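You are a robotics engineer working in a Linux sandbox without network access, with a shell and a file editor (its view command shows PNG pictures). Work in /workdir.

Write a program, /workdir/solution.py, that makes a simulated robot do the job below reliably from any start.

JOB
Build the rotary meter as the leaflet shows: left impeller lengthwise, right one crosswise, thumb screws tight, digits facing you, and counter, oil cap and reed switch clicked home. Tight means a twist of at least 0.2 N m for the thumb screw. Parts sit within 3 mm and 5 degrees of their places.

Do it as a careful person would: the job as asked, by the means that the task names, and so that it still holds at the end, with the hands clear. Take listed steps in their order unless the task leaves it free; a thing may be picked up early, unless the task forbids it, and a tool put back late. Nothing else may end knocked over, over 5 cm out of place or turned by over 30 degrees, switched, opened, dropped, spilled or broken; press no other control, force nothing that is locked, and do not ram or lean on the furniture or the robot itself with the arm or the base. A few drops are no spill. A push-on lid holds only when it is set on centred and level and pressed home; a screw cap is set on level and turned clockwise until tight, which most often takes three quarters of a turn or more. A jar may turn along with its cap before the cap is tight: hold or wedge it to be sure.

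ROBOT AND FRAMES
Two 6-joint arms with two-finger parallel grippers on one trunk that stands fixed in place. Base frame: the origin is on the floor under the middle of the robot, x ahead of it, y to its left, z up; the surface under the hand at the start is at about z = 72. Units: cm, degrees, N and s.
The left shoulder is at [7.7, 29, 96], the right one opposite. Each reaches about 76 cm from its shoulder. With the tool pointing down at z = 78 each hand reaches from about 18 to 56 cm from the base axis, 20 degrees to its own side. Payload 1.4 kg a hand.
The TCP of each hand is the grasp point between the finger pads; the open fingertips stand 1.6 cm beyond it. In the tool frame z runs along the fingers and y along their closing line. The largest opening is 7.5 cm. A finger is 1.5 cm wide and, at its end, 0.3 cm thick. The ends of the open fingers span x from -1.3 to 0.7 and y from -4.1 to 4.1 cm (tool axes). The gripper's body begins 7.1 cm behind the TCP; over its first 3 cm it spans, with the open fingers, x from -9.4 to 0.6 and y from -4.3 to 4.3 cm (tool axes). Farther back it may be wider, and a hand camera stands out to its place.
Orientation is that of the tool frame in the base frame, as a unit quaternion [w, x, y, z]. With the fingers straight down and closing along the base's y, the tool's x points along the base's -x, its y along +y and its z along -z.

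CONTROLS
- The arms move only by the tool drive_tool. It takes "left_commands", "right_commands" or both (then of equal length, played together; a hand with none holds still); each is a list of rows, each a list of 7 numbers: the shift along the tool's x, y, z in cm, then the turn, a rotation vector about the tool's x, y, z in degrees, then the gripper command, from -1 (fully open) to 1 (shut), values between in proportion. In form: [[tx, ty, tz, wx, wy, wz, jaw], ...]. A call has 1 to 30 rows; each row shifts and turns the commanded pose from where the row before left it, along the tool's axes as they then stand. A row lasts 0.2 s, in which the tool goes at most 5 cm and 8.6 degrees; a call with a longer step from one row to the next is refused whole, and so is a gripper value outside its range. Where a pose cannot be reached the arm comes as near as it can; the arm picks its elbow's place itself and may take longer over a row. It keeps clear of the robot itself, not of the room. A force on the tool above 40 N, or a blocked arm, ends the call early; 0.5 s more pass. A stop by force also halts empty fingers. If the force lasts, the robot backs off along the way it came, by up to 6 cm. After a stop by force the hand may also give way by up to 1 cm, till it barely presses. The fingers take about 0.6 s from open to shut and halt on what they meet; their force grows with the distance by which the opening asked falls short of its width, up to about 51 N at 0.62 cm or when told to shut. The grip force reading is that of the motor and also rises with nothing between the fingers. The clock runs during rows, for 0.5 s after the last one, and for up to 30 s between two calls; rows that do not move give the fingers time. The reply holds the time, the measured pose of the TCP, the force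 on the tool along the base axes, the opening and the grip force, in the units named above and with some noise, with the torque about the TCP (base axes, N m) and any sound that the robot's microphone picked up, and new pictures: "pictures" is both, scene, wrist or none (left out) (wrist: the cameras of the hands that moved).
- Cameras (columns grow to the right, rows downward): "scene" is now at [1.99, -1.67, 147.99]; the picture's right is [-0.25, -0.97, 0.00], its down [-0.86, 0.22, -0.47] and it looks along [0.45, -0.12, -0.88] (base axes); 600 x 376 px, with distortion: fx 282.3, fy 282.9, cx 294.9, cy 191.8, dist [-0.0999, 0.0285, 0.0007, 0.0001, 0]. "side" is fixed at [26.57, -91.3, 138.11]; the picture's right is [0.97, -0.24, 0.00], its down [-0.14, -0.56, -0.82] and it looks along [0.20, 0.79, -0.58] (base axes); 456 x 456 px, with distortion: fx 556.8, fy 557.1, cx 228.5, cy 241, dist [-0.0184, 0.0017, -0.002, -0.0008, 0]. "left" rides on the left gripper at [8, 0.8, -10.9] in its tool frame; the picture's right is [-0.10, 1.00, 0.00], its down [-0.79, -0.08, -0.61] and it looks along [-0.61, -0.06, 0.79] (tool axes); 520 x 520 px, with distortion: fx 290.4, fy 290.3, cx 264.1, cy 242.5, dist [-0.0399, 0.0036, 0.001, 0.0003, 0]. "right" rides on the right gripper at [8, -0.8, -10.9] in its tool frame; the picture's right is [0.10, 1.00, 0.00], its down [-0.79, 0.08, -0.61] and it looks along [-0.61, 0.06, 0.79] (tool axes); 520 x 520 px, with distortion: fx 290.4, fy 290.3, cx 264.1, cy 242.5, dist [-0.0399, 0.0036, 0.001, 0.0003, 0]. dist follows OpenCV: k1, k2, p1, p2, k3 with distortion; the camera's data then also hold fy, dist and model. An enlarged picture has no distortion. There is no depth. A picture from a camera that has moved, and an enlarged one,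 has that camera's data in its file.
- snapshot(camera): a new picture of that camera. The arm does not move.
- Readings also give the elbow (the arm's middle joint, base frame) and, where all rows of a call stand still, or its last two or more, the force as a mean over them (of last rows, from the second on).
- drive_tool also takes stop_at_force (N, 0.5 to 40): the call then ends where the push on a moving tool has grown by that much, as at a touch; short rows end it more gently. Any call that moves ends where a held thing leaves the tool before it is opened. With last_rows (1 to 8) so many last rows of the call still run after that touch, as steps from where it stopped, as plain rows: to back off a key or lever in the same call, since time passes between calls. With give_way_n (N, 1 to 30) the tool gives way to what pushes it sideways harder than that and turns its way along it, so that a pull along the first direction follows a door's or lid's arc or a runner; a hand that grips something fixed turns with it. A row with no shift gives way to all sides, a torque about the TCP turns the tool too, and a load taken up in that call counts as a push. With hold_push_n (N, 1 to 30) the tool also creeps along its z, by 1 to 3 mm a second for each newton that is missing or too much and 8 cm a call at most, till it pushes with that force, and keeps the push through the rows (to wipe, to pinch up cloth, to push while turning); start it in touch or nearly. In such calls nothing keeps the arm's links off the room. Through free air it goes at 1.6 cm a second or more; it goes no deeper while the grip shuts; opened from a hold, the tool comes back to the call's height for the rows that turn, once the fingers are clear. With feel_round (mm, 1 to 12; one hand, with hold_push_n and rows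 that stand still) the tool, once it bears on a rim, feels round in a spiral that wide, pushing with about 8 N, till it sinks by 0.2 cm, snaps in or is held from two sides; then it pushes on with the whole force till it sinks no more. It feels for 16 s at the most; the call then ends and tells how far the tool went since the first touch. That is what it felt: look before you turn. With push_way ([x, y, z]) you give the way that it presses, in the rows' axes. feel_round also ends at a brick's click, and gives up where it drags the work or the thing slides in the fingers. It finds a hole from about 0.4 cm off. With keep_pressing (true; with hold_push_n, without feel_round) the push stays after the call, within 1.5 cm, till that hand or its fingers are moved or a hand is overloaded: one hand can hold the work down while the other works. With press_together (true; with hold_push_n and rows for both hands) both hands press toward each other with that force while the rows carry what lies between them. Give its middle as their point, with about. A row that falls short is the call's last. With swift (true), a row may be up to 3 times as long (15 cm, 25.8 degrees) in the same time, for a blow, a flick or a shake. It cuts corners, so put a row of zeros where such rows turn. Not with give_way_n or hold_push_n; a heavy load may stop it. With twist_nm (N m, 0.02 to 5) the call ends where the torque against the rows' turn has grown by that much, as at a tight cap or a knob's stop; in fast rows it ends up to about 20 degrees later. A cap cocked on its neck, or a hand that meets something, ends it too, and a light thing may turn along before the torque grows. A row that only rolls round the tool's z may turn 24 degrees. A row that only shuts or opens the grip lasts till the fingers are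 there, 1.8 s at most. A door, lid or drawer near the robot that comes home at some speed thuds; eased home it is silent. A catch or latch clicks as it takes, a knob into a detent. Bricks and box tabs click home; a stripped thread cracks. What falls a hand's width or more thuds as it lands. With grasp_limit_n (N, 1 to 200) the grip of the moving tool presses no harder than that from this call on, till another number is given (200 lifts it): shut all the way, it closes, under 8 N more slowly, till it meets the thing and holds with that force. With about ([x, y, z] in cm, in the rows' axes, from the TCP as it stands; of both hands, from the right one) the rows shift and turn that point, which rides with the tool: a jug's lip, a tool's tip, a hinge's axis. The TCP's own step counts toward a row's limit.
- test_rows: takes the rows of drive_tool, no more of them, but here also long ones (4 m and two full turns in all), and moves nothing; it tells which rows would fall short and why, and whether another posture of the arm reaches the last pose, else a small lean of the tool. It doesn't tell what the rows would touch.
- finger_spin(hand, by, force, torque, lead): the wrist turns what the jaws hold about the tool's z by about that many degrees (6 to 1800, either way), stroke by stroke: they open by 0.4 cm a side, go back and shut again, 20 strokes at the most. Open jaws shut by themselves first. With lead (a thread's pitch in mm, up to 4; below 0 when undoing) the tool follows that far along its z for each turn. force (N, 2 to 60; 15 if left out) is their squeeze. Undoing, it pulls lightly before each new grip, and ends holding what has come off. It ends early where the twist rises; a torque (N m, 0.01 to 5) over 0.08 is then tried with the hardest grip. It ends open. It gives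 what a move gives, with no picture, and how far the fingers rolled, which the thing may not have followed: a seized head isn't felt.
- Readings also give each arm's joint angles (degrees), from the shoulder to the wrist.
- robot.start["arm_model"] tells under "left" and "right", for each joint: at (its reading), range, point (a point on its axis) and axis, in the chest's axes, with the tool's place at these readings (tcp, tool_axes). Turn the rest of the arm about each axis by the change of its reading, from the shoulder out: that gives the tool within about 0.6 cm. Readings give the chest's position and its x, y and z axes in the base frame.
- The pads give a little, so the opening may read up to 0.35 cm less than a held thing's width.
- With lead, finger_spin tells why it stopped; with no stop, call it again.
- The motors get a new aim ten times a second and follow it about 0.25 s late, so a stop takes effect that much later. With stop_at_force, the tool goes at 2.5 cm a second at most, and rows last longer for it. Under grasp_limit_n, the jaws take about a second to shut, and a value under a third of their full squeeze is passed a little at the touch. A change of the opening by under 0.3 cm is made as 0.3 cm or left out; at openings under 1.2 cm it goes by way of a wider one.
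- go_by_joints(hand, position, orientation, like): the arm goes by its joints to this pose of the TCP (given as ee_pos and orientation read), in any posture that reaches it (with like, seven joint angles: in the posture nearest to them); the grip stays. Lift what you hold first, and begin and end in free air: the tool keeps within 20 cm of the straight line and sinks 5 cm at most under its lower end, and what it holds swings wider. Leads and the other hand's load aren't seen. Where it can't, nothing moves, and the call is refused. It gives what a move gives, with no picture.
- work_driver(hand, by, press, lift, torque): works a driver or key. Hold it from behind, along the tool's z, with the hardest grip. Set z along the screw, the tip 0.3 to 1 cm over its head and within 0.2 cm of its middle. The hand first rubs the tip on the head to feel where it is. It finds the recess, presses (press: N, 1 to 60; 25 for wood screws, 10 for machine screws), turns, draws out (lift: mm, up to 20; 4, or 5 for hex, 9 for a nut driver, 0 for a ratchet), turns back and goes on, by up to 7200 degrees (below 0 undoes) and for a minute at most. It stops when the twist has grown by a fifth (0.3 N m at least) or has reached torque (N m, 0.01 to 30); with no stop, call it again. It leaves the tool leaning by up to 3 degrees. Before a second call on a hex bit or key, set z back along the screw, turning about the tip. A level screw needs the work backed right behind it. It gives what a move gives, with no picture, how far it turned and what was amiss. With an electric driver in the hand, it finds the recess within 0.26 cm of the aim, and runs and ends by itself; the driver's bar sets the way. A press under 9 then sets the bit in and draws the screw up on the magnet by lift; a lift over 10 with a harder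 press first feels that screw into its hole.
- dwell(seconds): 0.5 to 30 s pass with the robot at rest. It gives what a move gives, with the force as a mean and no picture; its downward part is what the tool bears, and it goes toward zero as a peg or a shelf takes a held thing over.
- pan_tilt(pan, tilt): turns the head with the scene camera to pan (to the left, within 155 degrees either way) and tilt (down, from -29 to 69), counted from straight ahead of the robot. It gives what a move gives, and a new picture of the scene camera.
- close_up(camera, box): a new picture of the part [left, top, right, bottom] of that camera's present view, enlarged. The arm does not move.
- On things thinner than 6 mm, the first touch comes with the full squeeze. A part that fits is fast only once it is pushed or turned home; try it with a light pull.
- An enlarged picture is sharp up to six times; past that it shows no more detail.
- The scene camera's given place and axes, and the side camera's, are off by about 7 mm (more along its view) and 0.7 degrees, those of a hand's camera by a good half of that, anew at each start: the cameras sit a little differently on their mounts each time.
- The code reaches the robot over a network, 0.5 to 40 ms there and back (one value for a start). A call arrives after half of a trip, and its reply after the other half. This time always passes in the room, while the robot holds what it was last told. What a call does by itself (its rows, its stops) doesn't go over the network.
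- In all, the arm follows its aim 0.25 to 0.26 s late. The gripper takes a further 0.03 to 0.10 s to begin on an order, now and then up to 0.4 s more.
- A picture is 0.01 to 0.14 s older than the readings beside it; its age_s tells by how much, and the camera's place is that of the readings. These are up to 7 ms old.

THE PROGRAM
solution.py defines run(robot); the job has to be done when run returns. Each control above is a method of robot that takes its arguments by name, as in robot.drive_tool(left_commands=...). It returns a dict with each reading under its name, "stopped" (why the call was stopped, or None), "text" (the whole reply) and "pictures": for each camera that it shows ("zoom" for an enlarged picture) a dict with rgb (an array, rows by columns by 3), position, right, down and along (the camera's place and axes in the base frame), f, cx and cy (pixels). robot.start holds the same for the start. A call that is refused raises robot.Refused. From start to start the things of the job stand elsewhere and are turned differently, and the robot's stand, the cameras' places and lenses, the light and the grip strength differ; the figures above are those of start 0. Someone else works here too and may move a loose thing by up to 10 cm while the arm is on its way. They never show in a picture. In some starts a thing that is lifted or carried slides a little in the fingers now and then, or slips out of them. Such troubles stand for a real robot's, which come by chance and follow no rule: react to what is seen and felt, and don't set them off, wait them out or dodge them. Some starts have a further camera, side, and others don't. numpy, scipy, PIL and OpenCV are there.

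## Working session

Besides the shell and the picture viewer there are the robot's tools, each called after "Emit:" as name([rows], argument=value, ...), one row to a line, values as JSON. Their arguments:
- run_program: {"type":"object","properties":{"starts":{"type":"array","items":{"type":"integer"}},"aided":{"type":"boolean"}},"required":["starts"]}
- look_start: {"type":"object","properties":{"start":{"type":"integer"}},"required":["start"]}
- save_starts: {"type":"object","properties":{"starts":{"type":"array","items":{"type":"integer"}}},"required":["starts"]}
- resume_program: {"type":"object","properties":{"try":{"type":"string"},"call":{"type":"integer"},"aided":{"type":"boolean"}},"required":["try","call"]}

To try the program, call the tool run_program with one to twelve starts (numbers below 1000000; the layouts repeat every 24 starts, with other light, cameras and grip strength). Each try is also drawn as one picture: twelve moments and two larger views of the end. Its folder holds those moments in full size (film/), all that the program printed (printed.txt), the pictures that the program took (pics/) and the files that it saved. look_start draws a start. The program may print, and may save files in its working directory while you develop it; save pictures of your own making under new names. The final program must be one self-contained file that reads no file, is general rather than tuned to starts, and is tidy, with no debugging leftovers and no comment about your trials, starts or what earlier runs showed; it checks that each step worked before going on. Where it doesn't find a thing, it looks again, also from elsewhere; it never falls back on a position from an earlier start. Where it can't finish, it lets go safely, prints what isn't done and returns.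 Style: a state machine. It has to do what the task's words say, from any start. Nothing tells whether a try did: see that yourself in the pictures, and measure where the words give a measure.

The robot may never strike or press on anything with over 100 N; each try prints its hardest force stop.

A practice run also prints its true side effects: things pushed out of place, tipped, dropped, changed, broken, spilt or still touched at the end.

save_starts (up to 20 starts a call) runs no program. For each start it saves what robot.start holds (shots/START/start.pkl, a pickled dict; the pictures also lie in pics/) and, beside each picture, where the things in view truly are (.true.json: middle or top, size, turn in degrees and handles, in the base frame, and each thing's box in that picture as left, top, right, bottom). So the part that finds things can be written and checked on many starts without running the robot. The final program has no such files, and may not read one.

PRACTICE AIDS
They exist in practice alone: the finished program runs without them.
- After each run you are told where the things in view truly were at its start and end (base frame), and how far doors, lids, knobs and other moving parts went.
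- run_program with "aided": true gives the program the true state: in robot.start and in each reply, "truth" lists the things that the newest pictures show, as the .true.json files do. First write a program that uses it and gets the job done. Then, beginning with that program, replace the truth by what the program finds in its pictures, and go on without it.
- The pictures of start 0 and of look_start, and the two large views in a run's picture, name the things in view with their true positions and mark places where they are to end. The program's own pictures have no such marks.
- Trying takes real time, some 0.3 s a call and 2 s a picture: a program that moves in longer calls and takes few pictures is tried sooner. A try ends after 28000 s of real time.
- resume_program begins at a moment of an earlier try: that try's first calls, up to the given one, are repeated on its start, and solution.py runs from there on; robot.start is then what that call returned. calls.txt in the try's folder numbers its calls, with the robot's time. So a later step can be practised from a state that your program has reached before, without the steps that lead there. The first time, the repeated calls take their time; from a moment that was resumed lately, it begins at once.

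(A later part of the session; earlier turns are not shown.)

Emit:
run_program(starts=[156,157,158,159,160,161,162,163,164,165,166,167])

```text
start 156: the program ran to its end; ended at 1773 s after 773 calls; force stops 0; side effects: none; picture: runs/036_start156/film.png
truly, at the start (base frame, cm): impeller middle [51.6, 33.9, 75.0], turned -174.0 degrees; dowel pin middle [41.5, 26.0, 74.2], turned -90.0 degrees; ball bearing middle [31.9, 11.1, 72.6], turned -71.0 degrees; timing gear middle [33.4, 23.8, 72.7], turned 55.0 degrees; impeller middle [56.7, 1.4, 76.7], turned 62.0 degrees; dowel pin middle [41.5, 20.5, 74.2], turned -90.0 degrees; ball bearing middle [33.6, -2.0, 72.6], turned -154.0 degrees; timing gear middle [55.2, -10.8, 72.7], turned 111.0 degrees; head plate middle [54.3, -26.5, 72.7], turned -102.0 degrees; magnet coupling middle [38.6, -10.7, 72.6], turned 20.0 degrees; gear cover middle [43.8, -28.5, 74.4], turned 73.0 degrees; thumb screw middle [46.9, 29.1, 73.8], turned 166.0 degrees; thumb screw middle [43.2, 10.7, 72.8], turned 96.0 degrees; oil cap middle [28.3, -1.6, 72.9], turned 147.0 degrees; counter middle [31.4, -17.1, 73.8], turned -83.0 degrees; reed switch middle [37.0, 2.5, 74.0], turned 39.0 degrees
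truly, at the end (base frame, cm): impeller middle [46.5, -2.1, 77.7], turned -1.0 degrees; dowel pin middle [48.3, 4.0, 78.5], turned -79.0 degrees; ball bearing middle [46.5, -2.1, 79.1], turned -180.0 degrees; timing gear middle [46.5, 1.1, 80.4], turned 72.0 degrees; impeller middle [46.5, 1.0, 77.7], turned 91.0 degrees; dowel pin middle [48.3, -5.2, 78.5], turned -169.0 degrees; ball bearing middle [46.5, 1.1, 79.1], turned 148.0 degrees; timing gear middle [46.5, -2.1, 80.4], turned -180.0 degrees; head plate middle [46.4, -0.6, 78.6], turned -90.0 degrees; magnet coupling middle [46.5, 1.1, 81.7], turned -5.0 degrees; gear cover middle [46.5, -0.6, 81.7], turned -90.0 degrees; thumb screw middle [46.1, 4.8, 81.1], turned 91.0 degrees; thumb screw middle [46.1, -5.8, 81.1], turned 141.0 degrees; oil cap middle [47.8, -3.1, 84.2], turned 148.0 degrees; counter middle [46.5, 1.0, 85.1], turned -90.0 degrees; reed switch middle [47.1, 1.0, 87.7], turned 89.0 degrees
Setback: the head plate has to be taken anew
Setback: the thumb screw is not where it was seen
Setback: the thumb screw is not where it was seen
Setback: the thumb screw has to be taken anew
Setback: the thumb screw has to be taken anew

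start 157: the program ran to its end; ended at 1400 s after 700 calls; force stops 0; side effects: none; picture: runs/036_start157/film.png
truly, at the start (base frame, cm): impeller middle [60.4, 8.9, 76.7], turned -131.0 degrees; dowel pin middle [41.5, 11.0, 74.2], turned -90.0 degrees; ball bearing middle [29.5, 1.9, 72.6], turned -79.0 degrees; timing gear middle [55.9, -9.5, 72.7], turned -50.0 degrees; impeller middle [55.5, 1.0, 77.6], turned -125.0 degrees; dowel pin middle [41.5, 5.5, 74.2], turned -90.0 degrees; ball bearing middle [33.8, -22.7, 72.6], turned 160.0 degrees; timing gear middle [32.3, -41.4, 72.7], turned 100.0 degrees; head plate middle [45.1, -29.8, 72.7], turned -18.0 degrees; magnet coupling middle [36.0, 7.5, 72.6], turned -180.0 degrees; gear cover middle [36.4, -9.0, 74.5], turned -42.0 degrees; thumb screw middle [50.1, 15.2, 72.8], turned 108.0 degrees; thumb screw middle [48.1, 0.8, 76.6], turned -90.0 degrees; oil cap middle [31.2, -31.7, 72.9], turned -13.0 degrees; counter middle [42.7, -40.8, 73.8], turned -74.0 degrees; reed switch middle [41.5, 0.0, 74.4], turned -90.0 degrees
truly, at the end (base frame, cm): impeller middle [46.5, -17.1, 77.7], turned -180.0 degrees; dowel pin middle [48.3, -20.1, 78.5], turned -107.0 degrees; ball bearing middle [46.5, -17.1, 79.1], turned 172.0 degrees; timing gear middle [46.5, -17.1, 80.4], turned 52.0 degrees; impeller middle [46.5, -13.9, 77.7], turned -90.0 degrees; dowel pin middle [48.3, -10.9, 78.5], turned -90.0 degrees; ball bearing middle [46.5, -13.9, 79.1], turned -111.0 degrees; timing gear middle [46.4, -13.9, 80.4], turned -91.0 degrees; head plate middle [46.5, -15.5, 78.6], turned -90.0 degrees; magnet coupling middle [46.4, -13.9, 81.7], turned 119.0 degrees; gear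 cover middle [46.5, -15.5, 81.7], turned -90.0 degrees; thumb screw middle [46.1, -20.8, 81.1], turned 33.0 degrees; thumb screw middle [46.1, -10.2, 81.1], turned -125.0 degrees; oil cap middle [47.8, -18.0, 84.2], turned -7.0 degrees; counter middle [46.5, -13.9, 85.1], turned -90.0 degrees; reed switch middle [47.1, -13.9, 87.7], turned -87.0 degrees

start 158: the program ran to its end; ended at 1547 s after 764 calls; force stops 0; side effects: none; picture: runs/036_start158/film.png
truly, at the start (base frame, cm): impeller middle [52.2, 16.0, 76.7], turned 99.0 degrees; dowel pin middle [41.5, 11.0, 74.2], turned -90.0 degrees; ball bearing middle [59.8, -10.8, 72.6], turned -177.0 degrees; timing gear middle [59.4, -23.6, 72.7], turned 167.0 degrees; impeller middle [63.1, 4.2, 73.1], turned -36.0 degrees; dowel pin middle [41.5, 5.5, 74.2], turned -90.0 degrees; ball bearing middle [31.9, 2.7, 72.6], turned 78.0 degrees; timing gear middle [28.2, -13.7, 72.7], turned -91.0 degrees; head plate middle [56.5, -38.0, 72.7], turned -86.0 degrees; magnet coupling middle [32.6, -2.5, 72.6], turned 35.0 degrees; gear cover middle [44.5, -32.1, 74.4], turned -65.0 degrees; thumb screw middle [48.1, 9.8, 76.6], turned -90.0 degrees; thumb screw middle [50.9, -4.1, 72.8], turned 83.0 degrees; oil cap middle [34.0, -8.8, 72.9], turned -3.0 degrees; counter middle [30.7, -30.2, 73.8], turned 59.0 degrees; reed switch middle [34.4, -22.0, 74.0], turned -8.0 degrees
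truly, at the end (base frame, cm): impeller middle [46.5, -13.9, 77.7], turned 91.0 degrees; dowel pin middle [48.3, -20.1, 78.5], turned -55.0 degrees; ball bearing middle [46.5, -17.1, 79.1], turned 161.0 degrees; timing gear middle [46.5, -17.1, 80.4], turned -144.0 degrees; impeller middle [46.5, -17.1, 77.7], turned 180.0 degrees; dowel pin middle [48.3, -10.9, 78.5], turned -160.0 degrees; ball bearing middle [46.5, -13.9, 79.1], turned 5.0 degrees; timing gear middle [46.5, -13.9, 80.4], turned -42.0 degrees; head plate middle [46.5, -15.4, 78.6], turned -90.0 degrees; magnet coupling middle [46.5, -13.9, 81.7], turned -55.0 degrees; gear cover middle [46.5, -15.4, 81.7], turned -90.0 degrees; thumb screw middle [46.1, -10.2, 81.1], turned -167.0 degrees; thumb screw middle [46.1, -20.8, 81.1], turned -1.0 degrees; oil cap middle [47.8, -17.9, 84.2], turned 25.0 degrees; counter middle [46.5, -13.8, 85.1], turned -90.0 degrees; reed switch middle [47.1, -13.8, 87.7], turned -72.0 degrees
Setback: the impeller has to be taken anew
Setback: the left ball bearing does not sit right
Setback: the right ball bearing does not sit right
Setback: the thumb screw has to be taken anew
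Setback: the right arm was stopped: out of reach

start 159: the program ran to its end; ended at 1717 s after 800 calls; force stops 0; side effects: none; picture: runs/036_start159/film.png
truly, at the start (base frame, cm): impeller middle [50.5, 20.0, 77.6], turned -65.0 degrees; dowel pin middle [36.5, 21.0, 74.2], turned -90.0 degrees; ball bearing middle [23.8, -0.4, 72.6], turned -72.0 degrees; timing gear middle [38.5, -16.5, 72.7], turned -142.0 degrees; impeller middle [50.5, 11.0, 77.6], turned -125.0 degrees; dowel pin middle [36.5, 15.5, 74.2], turned -90.0 degrees; ball bearing middle [54.3, -15.2, 72.6], turned 41.0 degrees; timing gear middle [57.5, -3.2, 72.7], turned 75.0 degrees; head plate middle [51.5, -21.7, 72.7], turned 4.0 degrees; magnet coupling middle [22.5, -20.3, 72.6], turned -30.0 degrees; gear cover middle [49.6, -33.4, 74.4], turned -21.0 degrees; thumb screw middle [44.5, 25.0, 73.7], turned -162.0 degrees; thumb screw middle [44.6, 6.5, 73.8], turned -16.0 degrees; oil cap middle [28.2, -1.4, 72.9], turned 83.0 degrees; counter middle [36.5, -23.5, 73.8], turned -37.0 degrees; reed switch middle [40.3, 3.9, 72.7], turned 4.0 degrees
truly, at the end (base frame, cm): impeller middle [41.5, -3.9, 77.7], turned -90.0 degrees; dowel pin middle [43.3, -0.9, 78.5], turned -70.0 degrees; ball bearing middle [41.5, -3.9, 79.1], turned -7.0 degrees; timing gear middle [41.5, -3.9, 80.4], turned -156.0 degrees; impeller middle [41.5, -7.2, 77.7], turned 180.0 degrees; dowel pin middle [43.3, -10.1, 78.5], turned -92.0 degrees; ball bearing middle [41.5, -7.1, 79.1], turned 7.0 degrees; timing gear middle [41.5, -7.2, 80.4], turned 97.0 degrees; head plate middle [41.5, -5.6, 78.6], turned -90.0 degrees; magnet coupling middle [41.5, -3.9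, 81.7], turned 61.0 degrees; gear cover middle [41.5, -5.6, 81.7], turned -90.0 degrees; thumb screw middle [41.1, -0.2, 81.1], turned 35.0 degrees; thumb screw middle [41.1, -10.8, 81.1], turned -1.0 degrees; oil cap middle [42.8, -8.1, 84.2], turned 82.0 degrees; counter middle [41.5, -4.0, 85.1], turned -90.0 degrees; reed switch middle [42.1, -4.0, 87.7], turned 169.0 degrees
Setback: the head plate has to be taken anew
Setback: the right ball bearing does not sit right
Setback: the gear cover has to be taken anew
Setback: the thumb screw has to be taken anew
Setback: the thumb screw has to be taken anew
Setback: the left arm was stopped: stopped in row 21 (left hand): the held thing left the tool; the commanded pose is now the measured one
Setback: the left arm was stopped: stopped in row 17 (left hand): the held thing left the tool; the commanded pose is now the measured one

start 160: the program ran to its end; ended at 1462 s after 716 calls; force stops 0; side effects: none; picture: runs/036_start160/film.png
truly, at the start (base frame, cm): impeller middle [50.5, 15.0, 77.6], turned -65.0 degrees; dowel pin middle [36.5, 16.0, 74.2], turned -90.0 degrees; ball bearing middle [30.0, 6.2, 72.6], turned -90.0 degrees; timing gear middle [30.8, -16.8, 72.7], turned 48.0 degrees; impeller middle [50.6, -2.3, 76.7], turned -74.0 degrees; dowel pin middle [36.5, 10.5, 74.2], turned -90.0 degrees; ball bearing middle [27.6, -10.9, 72.6], turned -118.0 degrees; timing gear middle [56.3, -10.4, 72.7], turned 121.0 degrees; head plate middle [55.3, -32.9, 72.7], turned -82.0 degrees; magnet coupling middle [23.5, 15.5, 72.6], turned 149.0 degrees; gear cover middle [40.5, -23.9, 74.5], turned 102.0 degrees; thumb screw middle [43.1, 14.8, 76.6], turned -90.0 degrees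; thumb screw middle [44.7, 0.2, 72.8], turned 98.0 degrees; oil cap middle [30.7, -34.6, 72.9], turned 156.0 degrees; counter middle [39.4, -38.8, 73.8], turned 81.0 degrees; reed switch middle [33.1, -0.1, 74.0], turned -38.0 degrees
truly, at the end (base frame, cm): impeller middle [41.5, -12.1, 77.7], turned 0.0 degrees; dowel pin middle [43.3, -15.1, 78.5], turned -91.0 degrees; ball bearing middle [41.5, -8.9, 79.1], turned -160.0 degrees; timing gear middle [41.5, -8.9, 80.4], turned 73.0 degrees; impeller middle [41.5, -9.0, 77.7], turned -89.0 degrees; dowel pin middle [43.3, -5.9, 78.5], turned -130.0 degrees; ball bearing middle [41.5, -12.1, 79.1], turned 110.0 degrees; timing gear middle [41.5, -12.1, 80.4], turned 132.0 degrees; head plate middle [41.5, -10.5, 78.6], turned -90.0 degrees; magnet coupling middle [41.5, -9.0, 81.7], turned -40.0 degrees; gear cover middle [41.5, -10.5, 81.7], turned -90.0 degrees; thumb screw middle [41.1, -5.2, 81.1], turned -112.0 degrees; thumb screw middle [41.1, -15.8, 81.1], turned 136.0 degrees; oil cap middle [42.8, -13.0, 84.2], turned -26.0 degrees; counter middle [41.5, -8.9, 85.1], turned -90.0 degrees; reed switch middle [42.1, -8.9, 87.7], turned -51.0 degrees
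Setback: the left ball bearing does not sit right
Setback: the thumb screw has to be taken anew
Setback: the right arm was stopped: out of reach

start 161: the program ran to its end; ended at 1381 s after 675 calls; force stops 0; side effects: none; picture: runs/036_start161/film.png
truly, at the start (base frame, cm): impeller middle [51.9, 12.1, 73.1], turned 78.0 degrees; dowel pin middle [41.5, 6.0, 74.2], turned -90.0 degrees; ball bearing middle [37.6, -18.5, 72.6], turned 76.0 degrees; timing gear middle [28.5, -16.3, 72.7], turned 48.0 degrees; impeller middle [51.8, -9.8, 76.7], turned -45.0 degrees; dowel pin middle [41.5, 0.5, 74.2], turned -90.0 degrees; ball bearing middle [53.7, -16.8, 72.6], turned -70.0 degrees; timing gear middle [59.3, -16.2, 72.7], turned -79.0 degrees; head plate middle [56.6, -29.7, 72.7], turned -116.0 degrees; magnet coupling middle [33.0, -26.5, 72.6], turned 2.0 degrees; gear cover middle [39.3, -44.3, 74.4], turned 98.0 degrees; thumb screw middle [48.1, 4.8, 76.6], turned -90.0 degrees; thumb screw middle [48.1, -4.2, 76.6], turned -90.0 degrees; oil cap middle [38.3, -33.5, 72.9], turned -15.0 degrees; counter middle [30.0, -41.6, 73.8], turned 172.0 degrees; reed switch middle [41.6, -14.3, 74.1], turned -1.0 degrees
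truly, at the end (base frame, cm): impeller middle [46.5, -22.1, 77.7], turned 0.0 degrees; dowel pin middle [48.3, -25.1, 78.5], turned -102.0 degrees; ball bearing middle [46.5, -18.9, 79.1], turned 25.0 degrees; timing gear middle [46.5, -18.9, 80.4], turned 84.0 degrees; impeller middle [46.5, -18.9, 77.7], turned -90.0 degrees; dowel pin middle [48.3, -15.9, 78.5], turned -92.0 degrees; timing gear middle [46.5, -22.1, 80.4], turned -50.0 degrees; head plate middle [46.6, -20.5, 78.6], turned -90.0 degrees; magnet coupling middle [46.5, -18.9, 81.7], turned -70.0 degrees; gear cover middle [46.6, -20.5, 81.7], turned -90.0 degrees; thumb screw middle [46.1, -25.8, 81.1], turned -171.0 degrees; thumb screw middle [46.1, -15.2, 81.1], turned -126.0 degrees; oil cap middle [47.9, -23.0, 84.2], turned 12.0 degrees; counter middle [46.6, -18.9, 85.1], turned -90.0 degrees; reed switch middle [47.2, -18.9, 87.7], turned 108.0 degrees; large nozzle middle [29.5, 38.5, 75.2], turned -90.0 degrees
Setback: the impeller is not where it was seen
Setback: the right arm was stopped: out of reach

start 162: the program ran to its end; ended at 1426 s after 732 calls; force stops 0; side effects: none; picture: runs/036_start162/film.png
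truly, at the start (base frame, cm): impeller middle [55.0, 15.9, 76.7], turned -96.0 degrees; dowel pin middle [41.5, 11.0, 74.2], turned -90.0 degrees; ball bearing middle [58.3, -8.5, 72.6], turned -80.0 degrees; timing gear middle [34.3, -1.6, 72.7], turned 150.0 degrees; impeller middle [55.5, 1.0, 77.6], turned -125.0 degrees; dowel pin middle [41.5, 5.5, 74.2], turned -90.0 degrees; ball bearing middle [40.1, -16.6, 72.6], turned 155.0 degrees; timing gear middle [50.2, -26.3, 72.7], turned -138.0 degrees; head plate middle [60.3, -43.1, 72.7], turned -83.0 degrees; magnet coupling middle [30.6, 8.7, 72.6], turned 120.0 degrees; gear cover middle [34.4, -23.4, 74.5], turned -7.0 degrees; thumb screw middle [48.1, 9.8, 76.6], turned -90.0 degrees; thumb screw middle [48.1, 0.8, 76.6], turned -90.0 degrees; oil cap middle [36.8, -36.5, 72.9], turned -92.0 degrees; counter middle [31.5, -45.0, 73.8], turned -16.0 degrees; reed switch middle [45.2, -5.8, 74.0], turned 7.0 degrees
truly, at the end (base frame, cm): impeller middle [46.5, -17.1, 77.7], turned 179.0 degrees; dowel pin middle [48.3, -20.2, 78.5], turned -52.0 degrees; ball bearing middle [46.5, -14.0, 79.1], turned -129.0 degrees; timing gear middle [46.5, -14.0, 80.4], turned 166.0 degrees; impeller middle [46.5, -14.0, 77.7], turned -90.0 degrees; dowel pin middle [48.3, -11.0, 78.5], turned -81.0 degrees; ball bearing middle [46.5, -17.2, 79.1], turned 179.0 degrees; timing gear middle [46.5, -17.2, 80.4], turned -138.0 degrees; head plate middle [46.6, -15.6, 78.6], turned -90.0 degrees; magnet coupling middle [46.5, -14.0, 81.7], turned 39.0 degrees; gear cover middle [46.6, -15.5, 81.7], turned -90.0 degrees; thumb screw middle [46.1, -20.8, 81.1], turned -158.0 degrees; thumb screw middle [46.1,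 -10.2, 81.1], turned -126.0 degrees; oil cap middle [47.9, -18.0, 84.2], turned -63.0 degrees; counter middle [46.6, -13.9, 85.1], turned -90.0 degrees; reed switch middle [47.2, -13.9, 87.7], turned -4.0 degrees
Setback: the head plate lies a little differently
Setback: the fingers do not get down to the head plate
Setback: the head plate has to be taken anew
Setback: the right ball bearing does not sit right

start 163: the program ran to its end; ended at 1391 s after 728 calls; force stops 0; side effects: none; picture: runs/036_start163/film.png
truly, at the start (base frame, cm): impeller middle [60.5, 7.7, 76.7], turned 20.0 degrees; dowel pin middle [41.5, 11.0, 74.2], turned -90.0 degrees; ball bearing middle [25.2, -11.1, 72.6], turned -19.0 degrees; timing gear middle [35.4, -10.1, 72.7], turned -142.0 degrees; impeller middle [54.5, -5.9, 76.7], turned -47.0 degrees; dowel pin middle [41.5, 5.5, 74.2], turned -90.0 degrees; ball bearing middle [28.4, -22.8, 72.6], turned -23.0 degrees; timing gear middle [54.4, -26.3, 72.7], turned 76.0 degrees; head plate middle [51.5, -38.7, 72.7], turned -102.0 degrees; magnet coupling middle [53.4, -13.6, 72.6], turned 118.0 degrees; gear cover middle [38.5, -38.5, 74.4], turned -81.0 degrees; thumb screw middle [48.1, 9.8, 76.6], turned -90.0 degrees; thumb screw middle [48.1, 0.8, 76.6], turned -90.0 degrees; oil cap middle [36.5, -20.7, 72.9], turned -76.0 degrees; counter middle [29.1, -29.0, 73.8], turned -70.0 degrees; reed switch middle [44.1, -3.7, 74.0], turned 87.0 degrees
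truly, at the end (base frame, cm): impeller middle [46.5, -17.1, 77.7], turned 0.0 degrees; dowel pin middle [48.3, -20.1, 78.5], turned -49.0 degrees; ball bearing middle [46.5, -17.1, 79.1], turned -28.0 degrees; timing gear middle [46.5, -13.9, 80.4], turned -157.0 degrees; impeller middle [46.5, -13.9, 77.7], turned -90.0 degrees; dowel pin middle [48.3, -10.9, 78.5], turned -88.0 degrees; ball bearing middle [46.5, -13.9, 79.1], turned -106.0 degrees; timing gear middle [46.5, -17.1, 80.4], turned -122.0 degrees; head plate middle [46.5, -15.4, 78.6], turned -90.0 degrees; magnet coupling middle [46.5, -13.9, 81.7], turned 70.0 degrees; gear cover middle [46.5, -15.5, 81.7], turned -90.0 degrees; thumb screw middle [46.1, -20.8, 81.1], turned -170.0 degrees; thumb screw middle [46.1, -10.2, 81.1], turned -126.0 degrees; oil cap middle [47.8, -18.0, 84.2], turned -71.0 degrees; counter middle [46.5, -13.9, 85.1], turned -90.0 degrees; reed switch middle [47.1, -13.9, 87.7], turned 32.0 degrees
Setback: the left ball bearing does not sit right

start 164: the program ran to its end; ended at 1462 s after 717 calls; force stops 0; side effects: none; picture: runs/036_start164/film.png
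truly, at the start (base frame, cm): impeller middle [62.3, 10.1, 76.7], turned -156.0 degrees; dowel pin middle [41.5, 11.0, 74.2], turned -90.0 degrees; ball bearing middle [33.0, -5.4, 72.6], turned 149.0 degrees; timing gear middle [35.3, 4.4, 72.7], turned 6.0 degrees; impeller middle [51.7, -5.6, 76.7], turned 55.0 degrees; dowel pin middle [41.5, 5.5, 74.2], turned -90.0 degrees; ball bearing middle [29.4, -17.3, 72.6], turned -65.0 degrees; timing gear middle [35.7, -14.9, 72.7], turned 72.0 degrees; head plate middle [48.6, -39.8, 72.7], turned -66.0 degrees; magnet coupling middle [58.6, -20.8, 72.6], turned -69.0 degrees; gear cover middle [34.3, -40.8, 74.4], turned 133.0 degrees; thumb screw middle [48.6, 14.3, 72.8], turned 98.0 degrees; thumb screw middle [48.1, 0.8, 76.6], turned -90.0 degrees; oil cap middle [34.4, -21.8, 72.9], turned 36.0 degrees; counter middle [39.1, -29.9, 73.8], turned -80.0 degrees; reed switch middle [32.3, -10.0, 74.0], turned 123.0 degrees
truly, at the end (base frame, cm): impeller middle [46.5, -17.1, 77.7], turned 180.0 degrees; dowel pin middle [48.3, -20.1, 78.5], turned -109.0 degrees; ball bearing middle [46.5, -13.9, 79.1], turned 158.0 degrees; timing gear middle [46.5, -17.1, 80.4], turned 170.0 degrees; impeller middle [46.5, -13.9, 77.7], turned 90.0 degrees; dowel pin middle [48.3, -10.9, 78.5], turned -89.0 degrees; ball bearing middle [46.5, -17.1, 79.1], turned -149.0 degrees; timing gear middle [46.5, -13.9, 80.4], turned 77.0 degrees; head plate middle [46.5, -15.5, 78.6], turned -90.0 degrees; magnet coupling middle [46.5, -13.9, 81.7], turned -81.0 degrees; gear cover middle [46.5, -15.6, 81.7], turned -90.0 degrees; thumb screw middle [46.1, -20.8, 81.1], turned 24.0 degrees; thumb screw middle [46.1, -10.2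, 81.1], turned -126.0 degrees; oil cap middle [47.8, -18.0, 84.2], turned 34.0 degrees; counter middle [46.5, -14.0, 85.1], turned -90.0 degrees; reed switch middle [47.1, -14.0, 87.7], turned 33.0 degrees
Setback: the thumb screw has to be taken anew
Setback: the right arm was stopped: out of reach

start 165: the program ran to its end; ended at 1400 s after 713 calls; force stops 0; side effects: none; picture: runs/036_start165/film.png
truly, at the start (base frame, cm): impeller middle [55.5, 15.0, 77.6], turned -65.0 degrees; dowel pin middle [41.5, 16.0, 74.2], turned -90.0 degrees; ball bearing middle [34.8, 17.7, 72.6], turned 132.0 degrees; timing gear middle [37.1, -9.9, 72.7], turned -95.0 degrees; impeller middle [57.7, -9.7, 76.7], turned -169.0 degrees; dowel pin middle [41.5, 10.5, 74.2], turned -90.0 degrees; ball bearing middle [32.2, -20.5, 72.6], turned 175.0 degrees; timing gear middle [57.6, -3.8, 72.7], turned 45.0 degrees; head plate middle [56.6, -30.5, 72.7], turned -106.0 degrees; magnet coupling middle [28.3, -0.3, 72.6], turned 96.0 degrees; gear cover middle [35.6, -39.1, 74.4], turned -105.0 degrees; thumb screw middle [48.1, 14.8, 76.6], turned -90.0 degrees; thumb screw middle [48.1, 5.8, 76.6], turned -90.0 degrees; oil cap middle [36.2, -18.3, 72.9], turned -31.0 degrees; counter middle [38.5, -26.4, 73.8], turned 162.0 degrees; reed switch middle [47.1, 0.9, 74.0], turned -164.0 degrees
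truly, at the end (base frame, cm): impeller middle [46.5, -12.1, 77.7], turned 1.0 degrees; dowel pin middle [48.3, -15.1, 78.5], turned -101.0 degrees; ball bearing middle [46.5, -12.1, 79.1], turned 101.0 degrees; timing gear middle [46.5, -8.9, 80.4], turned -61.0 degrees; impeller middle [46.5, -8.9, 77.7], turned -89.0 degrees; dowel pin middle [48.3, -5.9, 78.5], turned -101.0 degrees; ball bearing middle [46.5, -8.9, 79.1], turned -107.0 degrees; timing gear middle [46.5, -12.1, 80.4], turned 55.0 degrees; head plate middle [46.4, -10.5, 78.6], turned -90.0 degrees; magnet coupling middle [46.5, -8.9, 81.7], turned 16.0 degrees; gear cover middle [46.4, -10.5, 81.7], turned -90.0 degrees; thumb screw middle [46.1, -5.2, 81.1], turned -119.0 degrees; thumb screw middle [46.1, -15.8, 81.1], turned -121.0 degrees; oil cap middle [47.7, -13.0, 84.2], turned -30.0 degrees; counter middle [46.4, -8.9, 85.1], turned -90.0 degrees; reed switch middle [47.0, -8.9, 87.7], turned -152.0 degrees
Setback: the left ball bearing does not sit right
Setback: the right ball bearing does not sit right

start 166: the program ran to its end; ended at 1417 s after 701 calls; force stops 0; side effects: none; picture: runs/036_start166/film.png
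truly, at the start (base frame, cm): impeller middle [55.5, 15.0, 77.6], turned -65.0 degrees; dowel pin middle [41.5, 16.0, 74.2], turned -90.0 degrees; ball bearing middle [34.4, 14.5, 72.6], turned 26.0 degrees; timing gear middle [36.8, -20.0, 72.7], turned 65.0 degrees; impeller middle [49.9, -0.5, 76.7], turned -174.0 degrees; dowel pin middle [41.5, 10.5, 74.2], turned -90.0 degrees; ball bearing middle [34.5, -7.9, 72.6], turned -102.0 degrees; timing gear middle [61.3, -25.8, 72.7], turned 151.0 degrees; head plate middle [58.1, -10.7, 72.8], turned 45.0 degrees; magnet coupling middle [34.6, 1.4, 72.6], turned 70.0 degrees; gear cover middle [40.8, -32.0, 74.4], turned 46.0 degrees; thumb screw middle [48.1, 14.8, 76.6], turned -90.0 degrees; thumb screw middle [48.1, 5.8, 76.6], turned -90.0 degrees; oil cap middle [29.1, -11.6, 72.9], turned -178.0 degrees; counter middle [29.7, -35.2, 73.8], turned -1.0 degrees; reed switch middle [42.6, -3.3, 74.1], turned 7.0 degrees
truly, at the end (base frame, cm): impeller middle [46.5, -12.1, 77.7], turned 1.0 degrees; dowel pin middle [48.3, -15.1, 78.5], turned -79.0 degrees; ball bearing middle [46.5, -12.1, 79.1], turned -56.0 degrees; timing gear middle [46.5, -8.9, 80.4], turned -125.0 degrees; impeller middle [46.5, -8.9, 77.7], turned 90.0 degrees; dowel pin middle [48.3, -5.9, 78.5], turned -101.0 degrees; ball bearing middle [46.5, -8.9, 79.1], turned -159.0 degrees; timing gear middle [46.5, -12.1, 80.4], turned -145.0 degrees; head plate middle [46.5, -10.5, 78.6], turned -91.0 degrees; magnet coupling middle [46.5, -8.9, 81.7], turned 8.0 degrees; gear cover middle [46.5, -10.5, 81.7], turned -90.0 degrees; thumb screw middle [46.1, -15.8, 81.1], turned -162.0 degrees; thumb screw middle [46.1, -5.2, 81.1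], turned -98.0 degrees; oil cap middle [47.8, -13.0, 84.2], turned 167.0 degrees; counter middle [46.5, -8.9, 85.1], turned -90.0 degrees; reed switch middle [47.1, -8.9, 87.7], turned 130.0 degrees
Setback: the head plate has to be taken anew
Setback: the left ball bearing does not sit right
Setback: the right arm was stopped: stopped in row 11 (right hand): the held thing left the tool; the commanded pose is now the measured one

start 167: the program ran to its end; ended at 1603 s after 793 calls; force stops 0; side effects: none; picture: runs/036_start167/film.png
truly, at the start (base frame, cm): impeller middle [60.1, 23.4, 73.1], turned 44.0 degrees; dowel pin middle [36.5, 26.0, 74.2], turned -90.0 degrees; ball bearing middle [29.6, 1.8, 72.6], turned -77.0 degrees; timing gear middle [57.7, -0.1, 72.7], turned -69.0 degrees; impeller middle [56.2, 7.3, 76.7], turned -1.0 degrees; dowel pin middle [36.5, 20.5, 74.2], turned -90.0 degrees; ball bearing middle [23.4, -0.6, 72.6], turned 57.0 degrees; timing gear middle [39.9, -26.1, 72.7], turned 72.0 degrees; head plate middle [52.3, -15.0, 72.7], turned -2.0 degrees; magnet coupling middle [57.1, 18.2, 72.6], turned -125.0 degrees; gear cover middle [35.4, -12.6, 74.4], turned 176.0 degrees; thumb screw middle [43.1, 24.8, 76.6], turned -90.0 degrees; thumb screw middle [43.1, 15.8, 76.6], turned -90.0 degrees; oil cap middle [21.1, -17.5, 72.9], turned -112.0 degrees; counter middle [29.7, -24.2, 73.8], turned -106.0 degrees; reed switch middle [32.6, 16.5, 74.0], turned 43.0 degrees
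truly, at the end (base frame, cm): impeller middle [41.5, -2.1, 77.7], turned 180.0 degrees; dowel pin middle [43.3, 4.1, 78.5], turned -135.0 degrees; ball bearing middle [41.5, 1.1, 79.1], turned 30.0 degrees; timing gear middle [41.5, -2.1, 80.4], turned -119.0 degrees; impeller middle [41.5, 1.1, 77.7], turned -91.0 degrees; dowel pin middle [43.3, -5.1, 78.5], turned -147.0 degrees; ball bearing middle [41.5, -2.1, 79.1], turned -63.0 degrees; timing gear middle [41.5, 1.1, 80.4], turned 163.0 degrees; head plate middle [41.5, -0.5, 78.6], turned -90.0 degrees; magnet coupling middle [41.5, 1.1, 81.7], turned -52.0 degrees; gear cover middle [41.5, -0.6, 81.7], turned -90.0 degrees; thumb screw middle [41.1, 4.8, 81.1], turned -109.0 degrees; thumb screw middle [41.1, -5.8, 81.1], turned -106.0 degrees; oil cap middle [42.8, -3.1, 84.2], turned 163.0 degrees; counter middle [41.5, 1.0, 85.1], turned -90.0 degrees; reed switch middle [42.1, 1.0, 87.7], turned 12.0 degrees
Setback: the impeller lies a little differently
Setback: the impeller has to be taken anew
Setback: the left impeller has turned
Setback: the head plate has to be taken anew
Setback: the oil cap has to be taken anew
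```

```bash
cd /workdir; ls runs/036_start161 runs/036_start161/film; ls runs/036_start161/pics | wc -l; head -5 runs/036_start161/calls.txt; cat cs.py; cat seq.py; grep -n -i "stop" runs/036_start161/calls.txt | head
```

```text
runs/036_start161:
calls.txt
film
film.png
pics
printed.txt
solution.py

runs/036_start161/film:
00_0s.png
01_72s.png
02_118s.png
03_148s.png
04_235s.png
05_334s.png
06_464s.png
07_637s.png
08_879s.png
09_1037s.png
10_1218s.png
11_1381s.png
490
1 1.3 s go_by_joints
2 4.6 s drive_tool
3 5.4 s go_by_joints
4 9.1 s drive_tool
5 9.1 s close_up
# contact sheet: run lo hi [step]
import glob,json,numpy as np,cv2,sys
run,lo,hi=sys.argv[1],int(sys.argv[2]),int(sys.argv[3]); step=int(sys.argv[4]) if len(sys.argv)>4 else 1
S=int(sys.argv[5]) if len(sys.argv)>5 else 160
d='/workdir/runs/%s/pics/'%run.replace('_','_start');tiles=[]
fs=[f for f in sorted(glob.glob(d+'*zoom.png'),key=lambda f:int(f.split('/')[-1].split('_')[0])) if lo<=int(f.split('/')[-1].split('_')[0])<=hi][::step]
for f in fs:
    im=cv2.imread(f);s=S/max(im.shape[:2]);im=cv2.resize(im,None,fx=s,fy=s,interpolation=cv2.INTER_AREA)
    t=np.zeros((S,S,3),np.uint8);t[:im.shape[0],:im.shape[1]]=im[:S,:S]
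    cv2.putText(t,f.split('/')[-1].split('_')[0],(3,16),0,.55,(0,0,255),2);tiles.append(t)
n=1280//S
while len(tiles)%n: tiles.append(np.zeros((S,S,3),np.uint8))
cv2.imwrite('/tmp/m.png',np.vstack([np.hstack(tiles[i:i+n]) for i in range(0,len(tiles),n)]))
import sys,itertools
run=sys.argv[1]
L=[l.split() for l in open('/workdir/runs/%s/calls.txt'%run.replace('_','_start'))]
lo=int(sys.argv[2]);hi=int(sys.argv[3]);t=0;out=[]
for n,tt,_,name in L:
    dt=float(tt)-t;t=float(tt)
    if lo<=int(n)<=hi:
        out.append(('[%s]'%n if int(n)%20==0 else '')+('c' if name=='close_up' else 'J' if name=='go_by_joints' else '%.1f'%dt))
print(' '.join(out))
```

View /workdir/runs/036_start161/film.png

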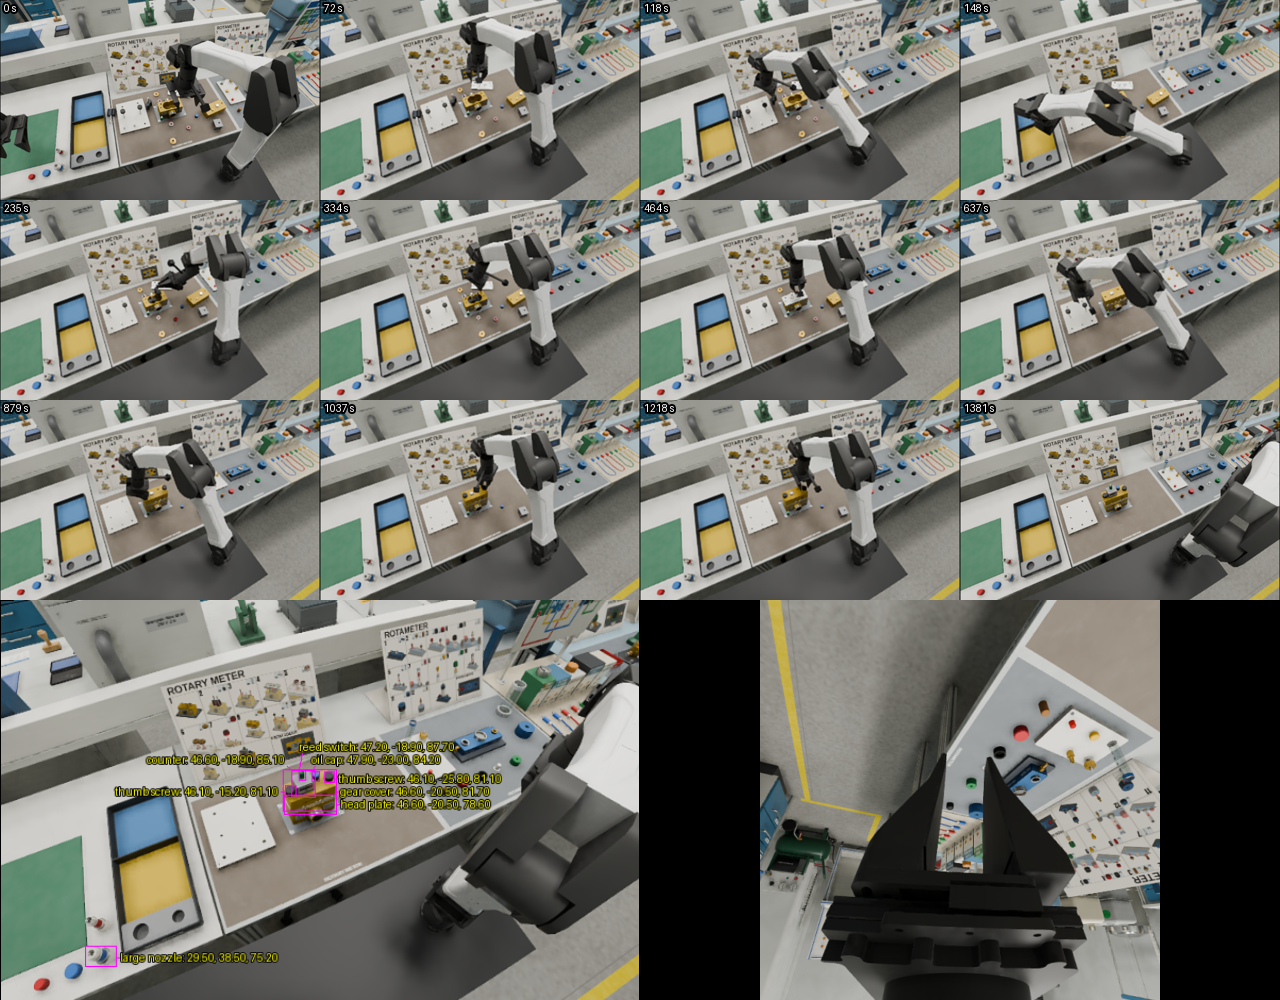

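```bash
cd /workdir && awk '$2>300 && $2<460' runs/036_start161/calls.txt | sed -n '1p;$p'; ./py cs.py 036_161 190 300 1 160
```

```text
152 300.2 s drive_tool
275 459.0 s drive_tool
```

View /tmp/m.png

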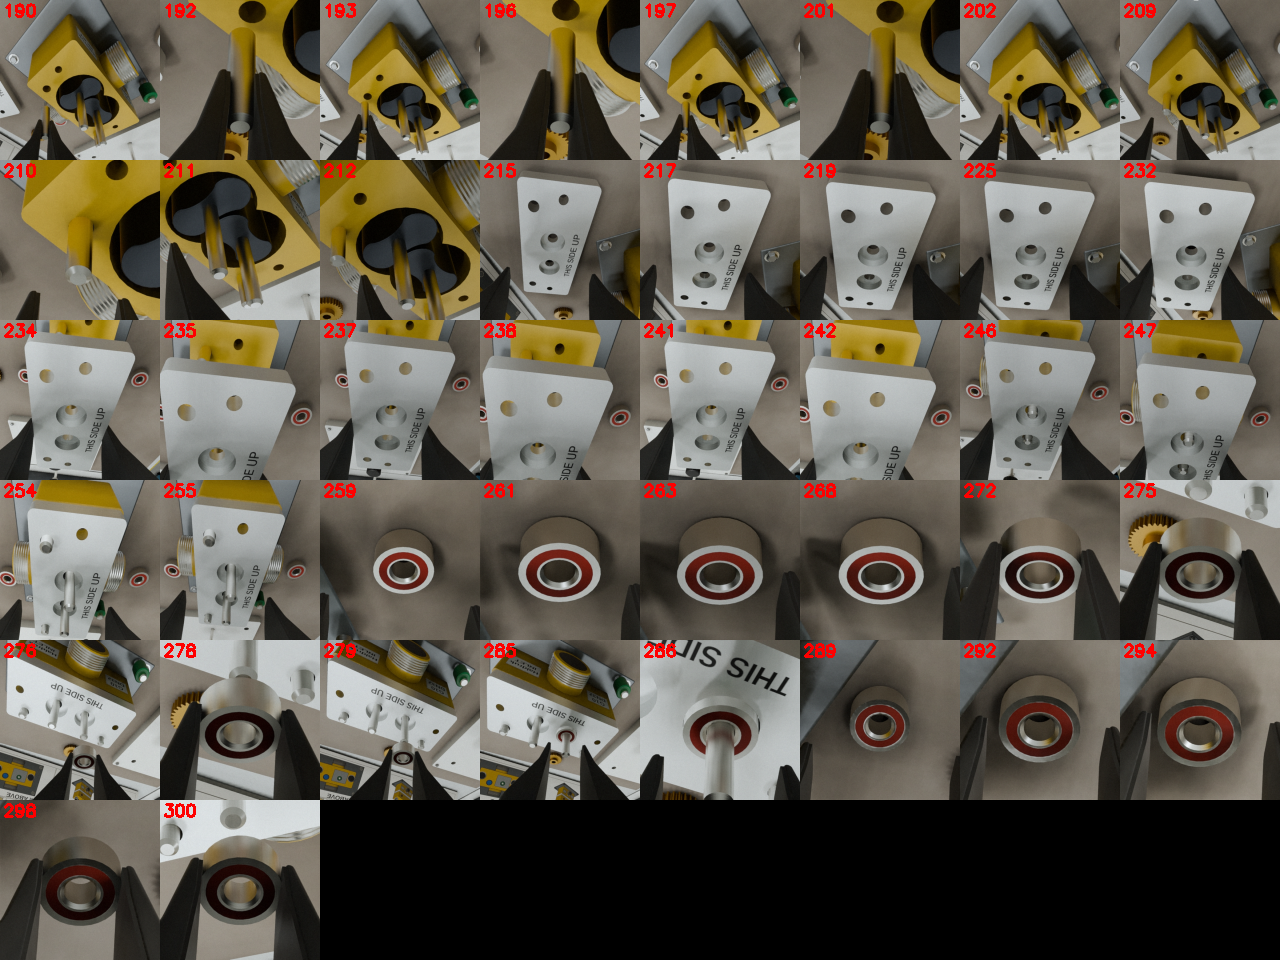

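```bash
cd /workdir && ./py cs.py 036_161 300 336 1 256
```

```text
(no output)
```

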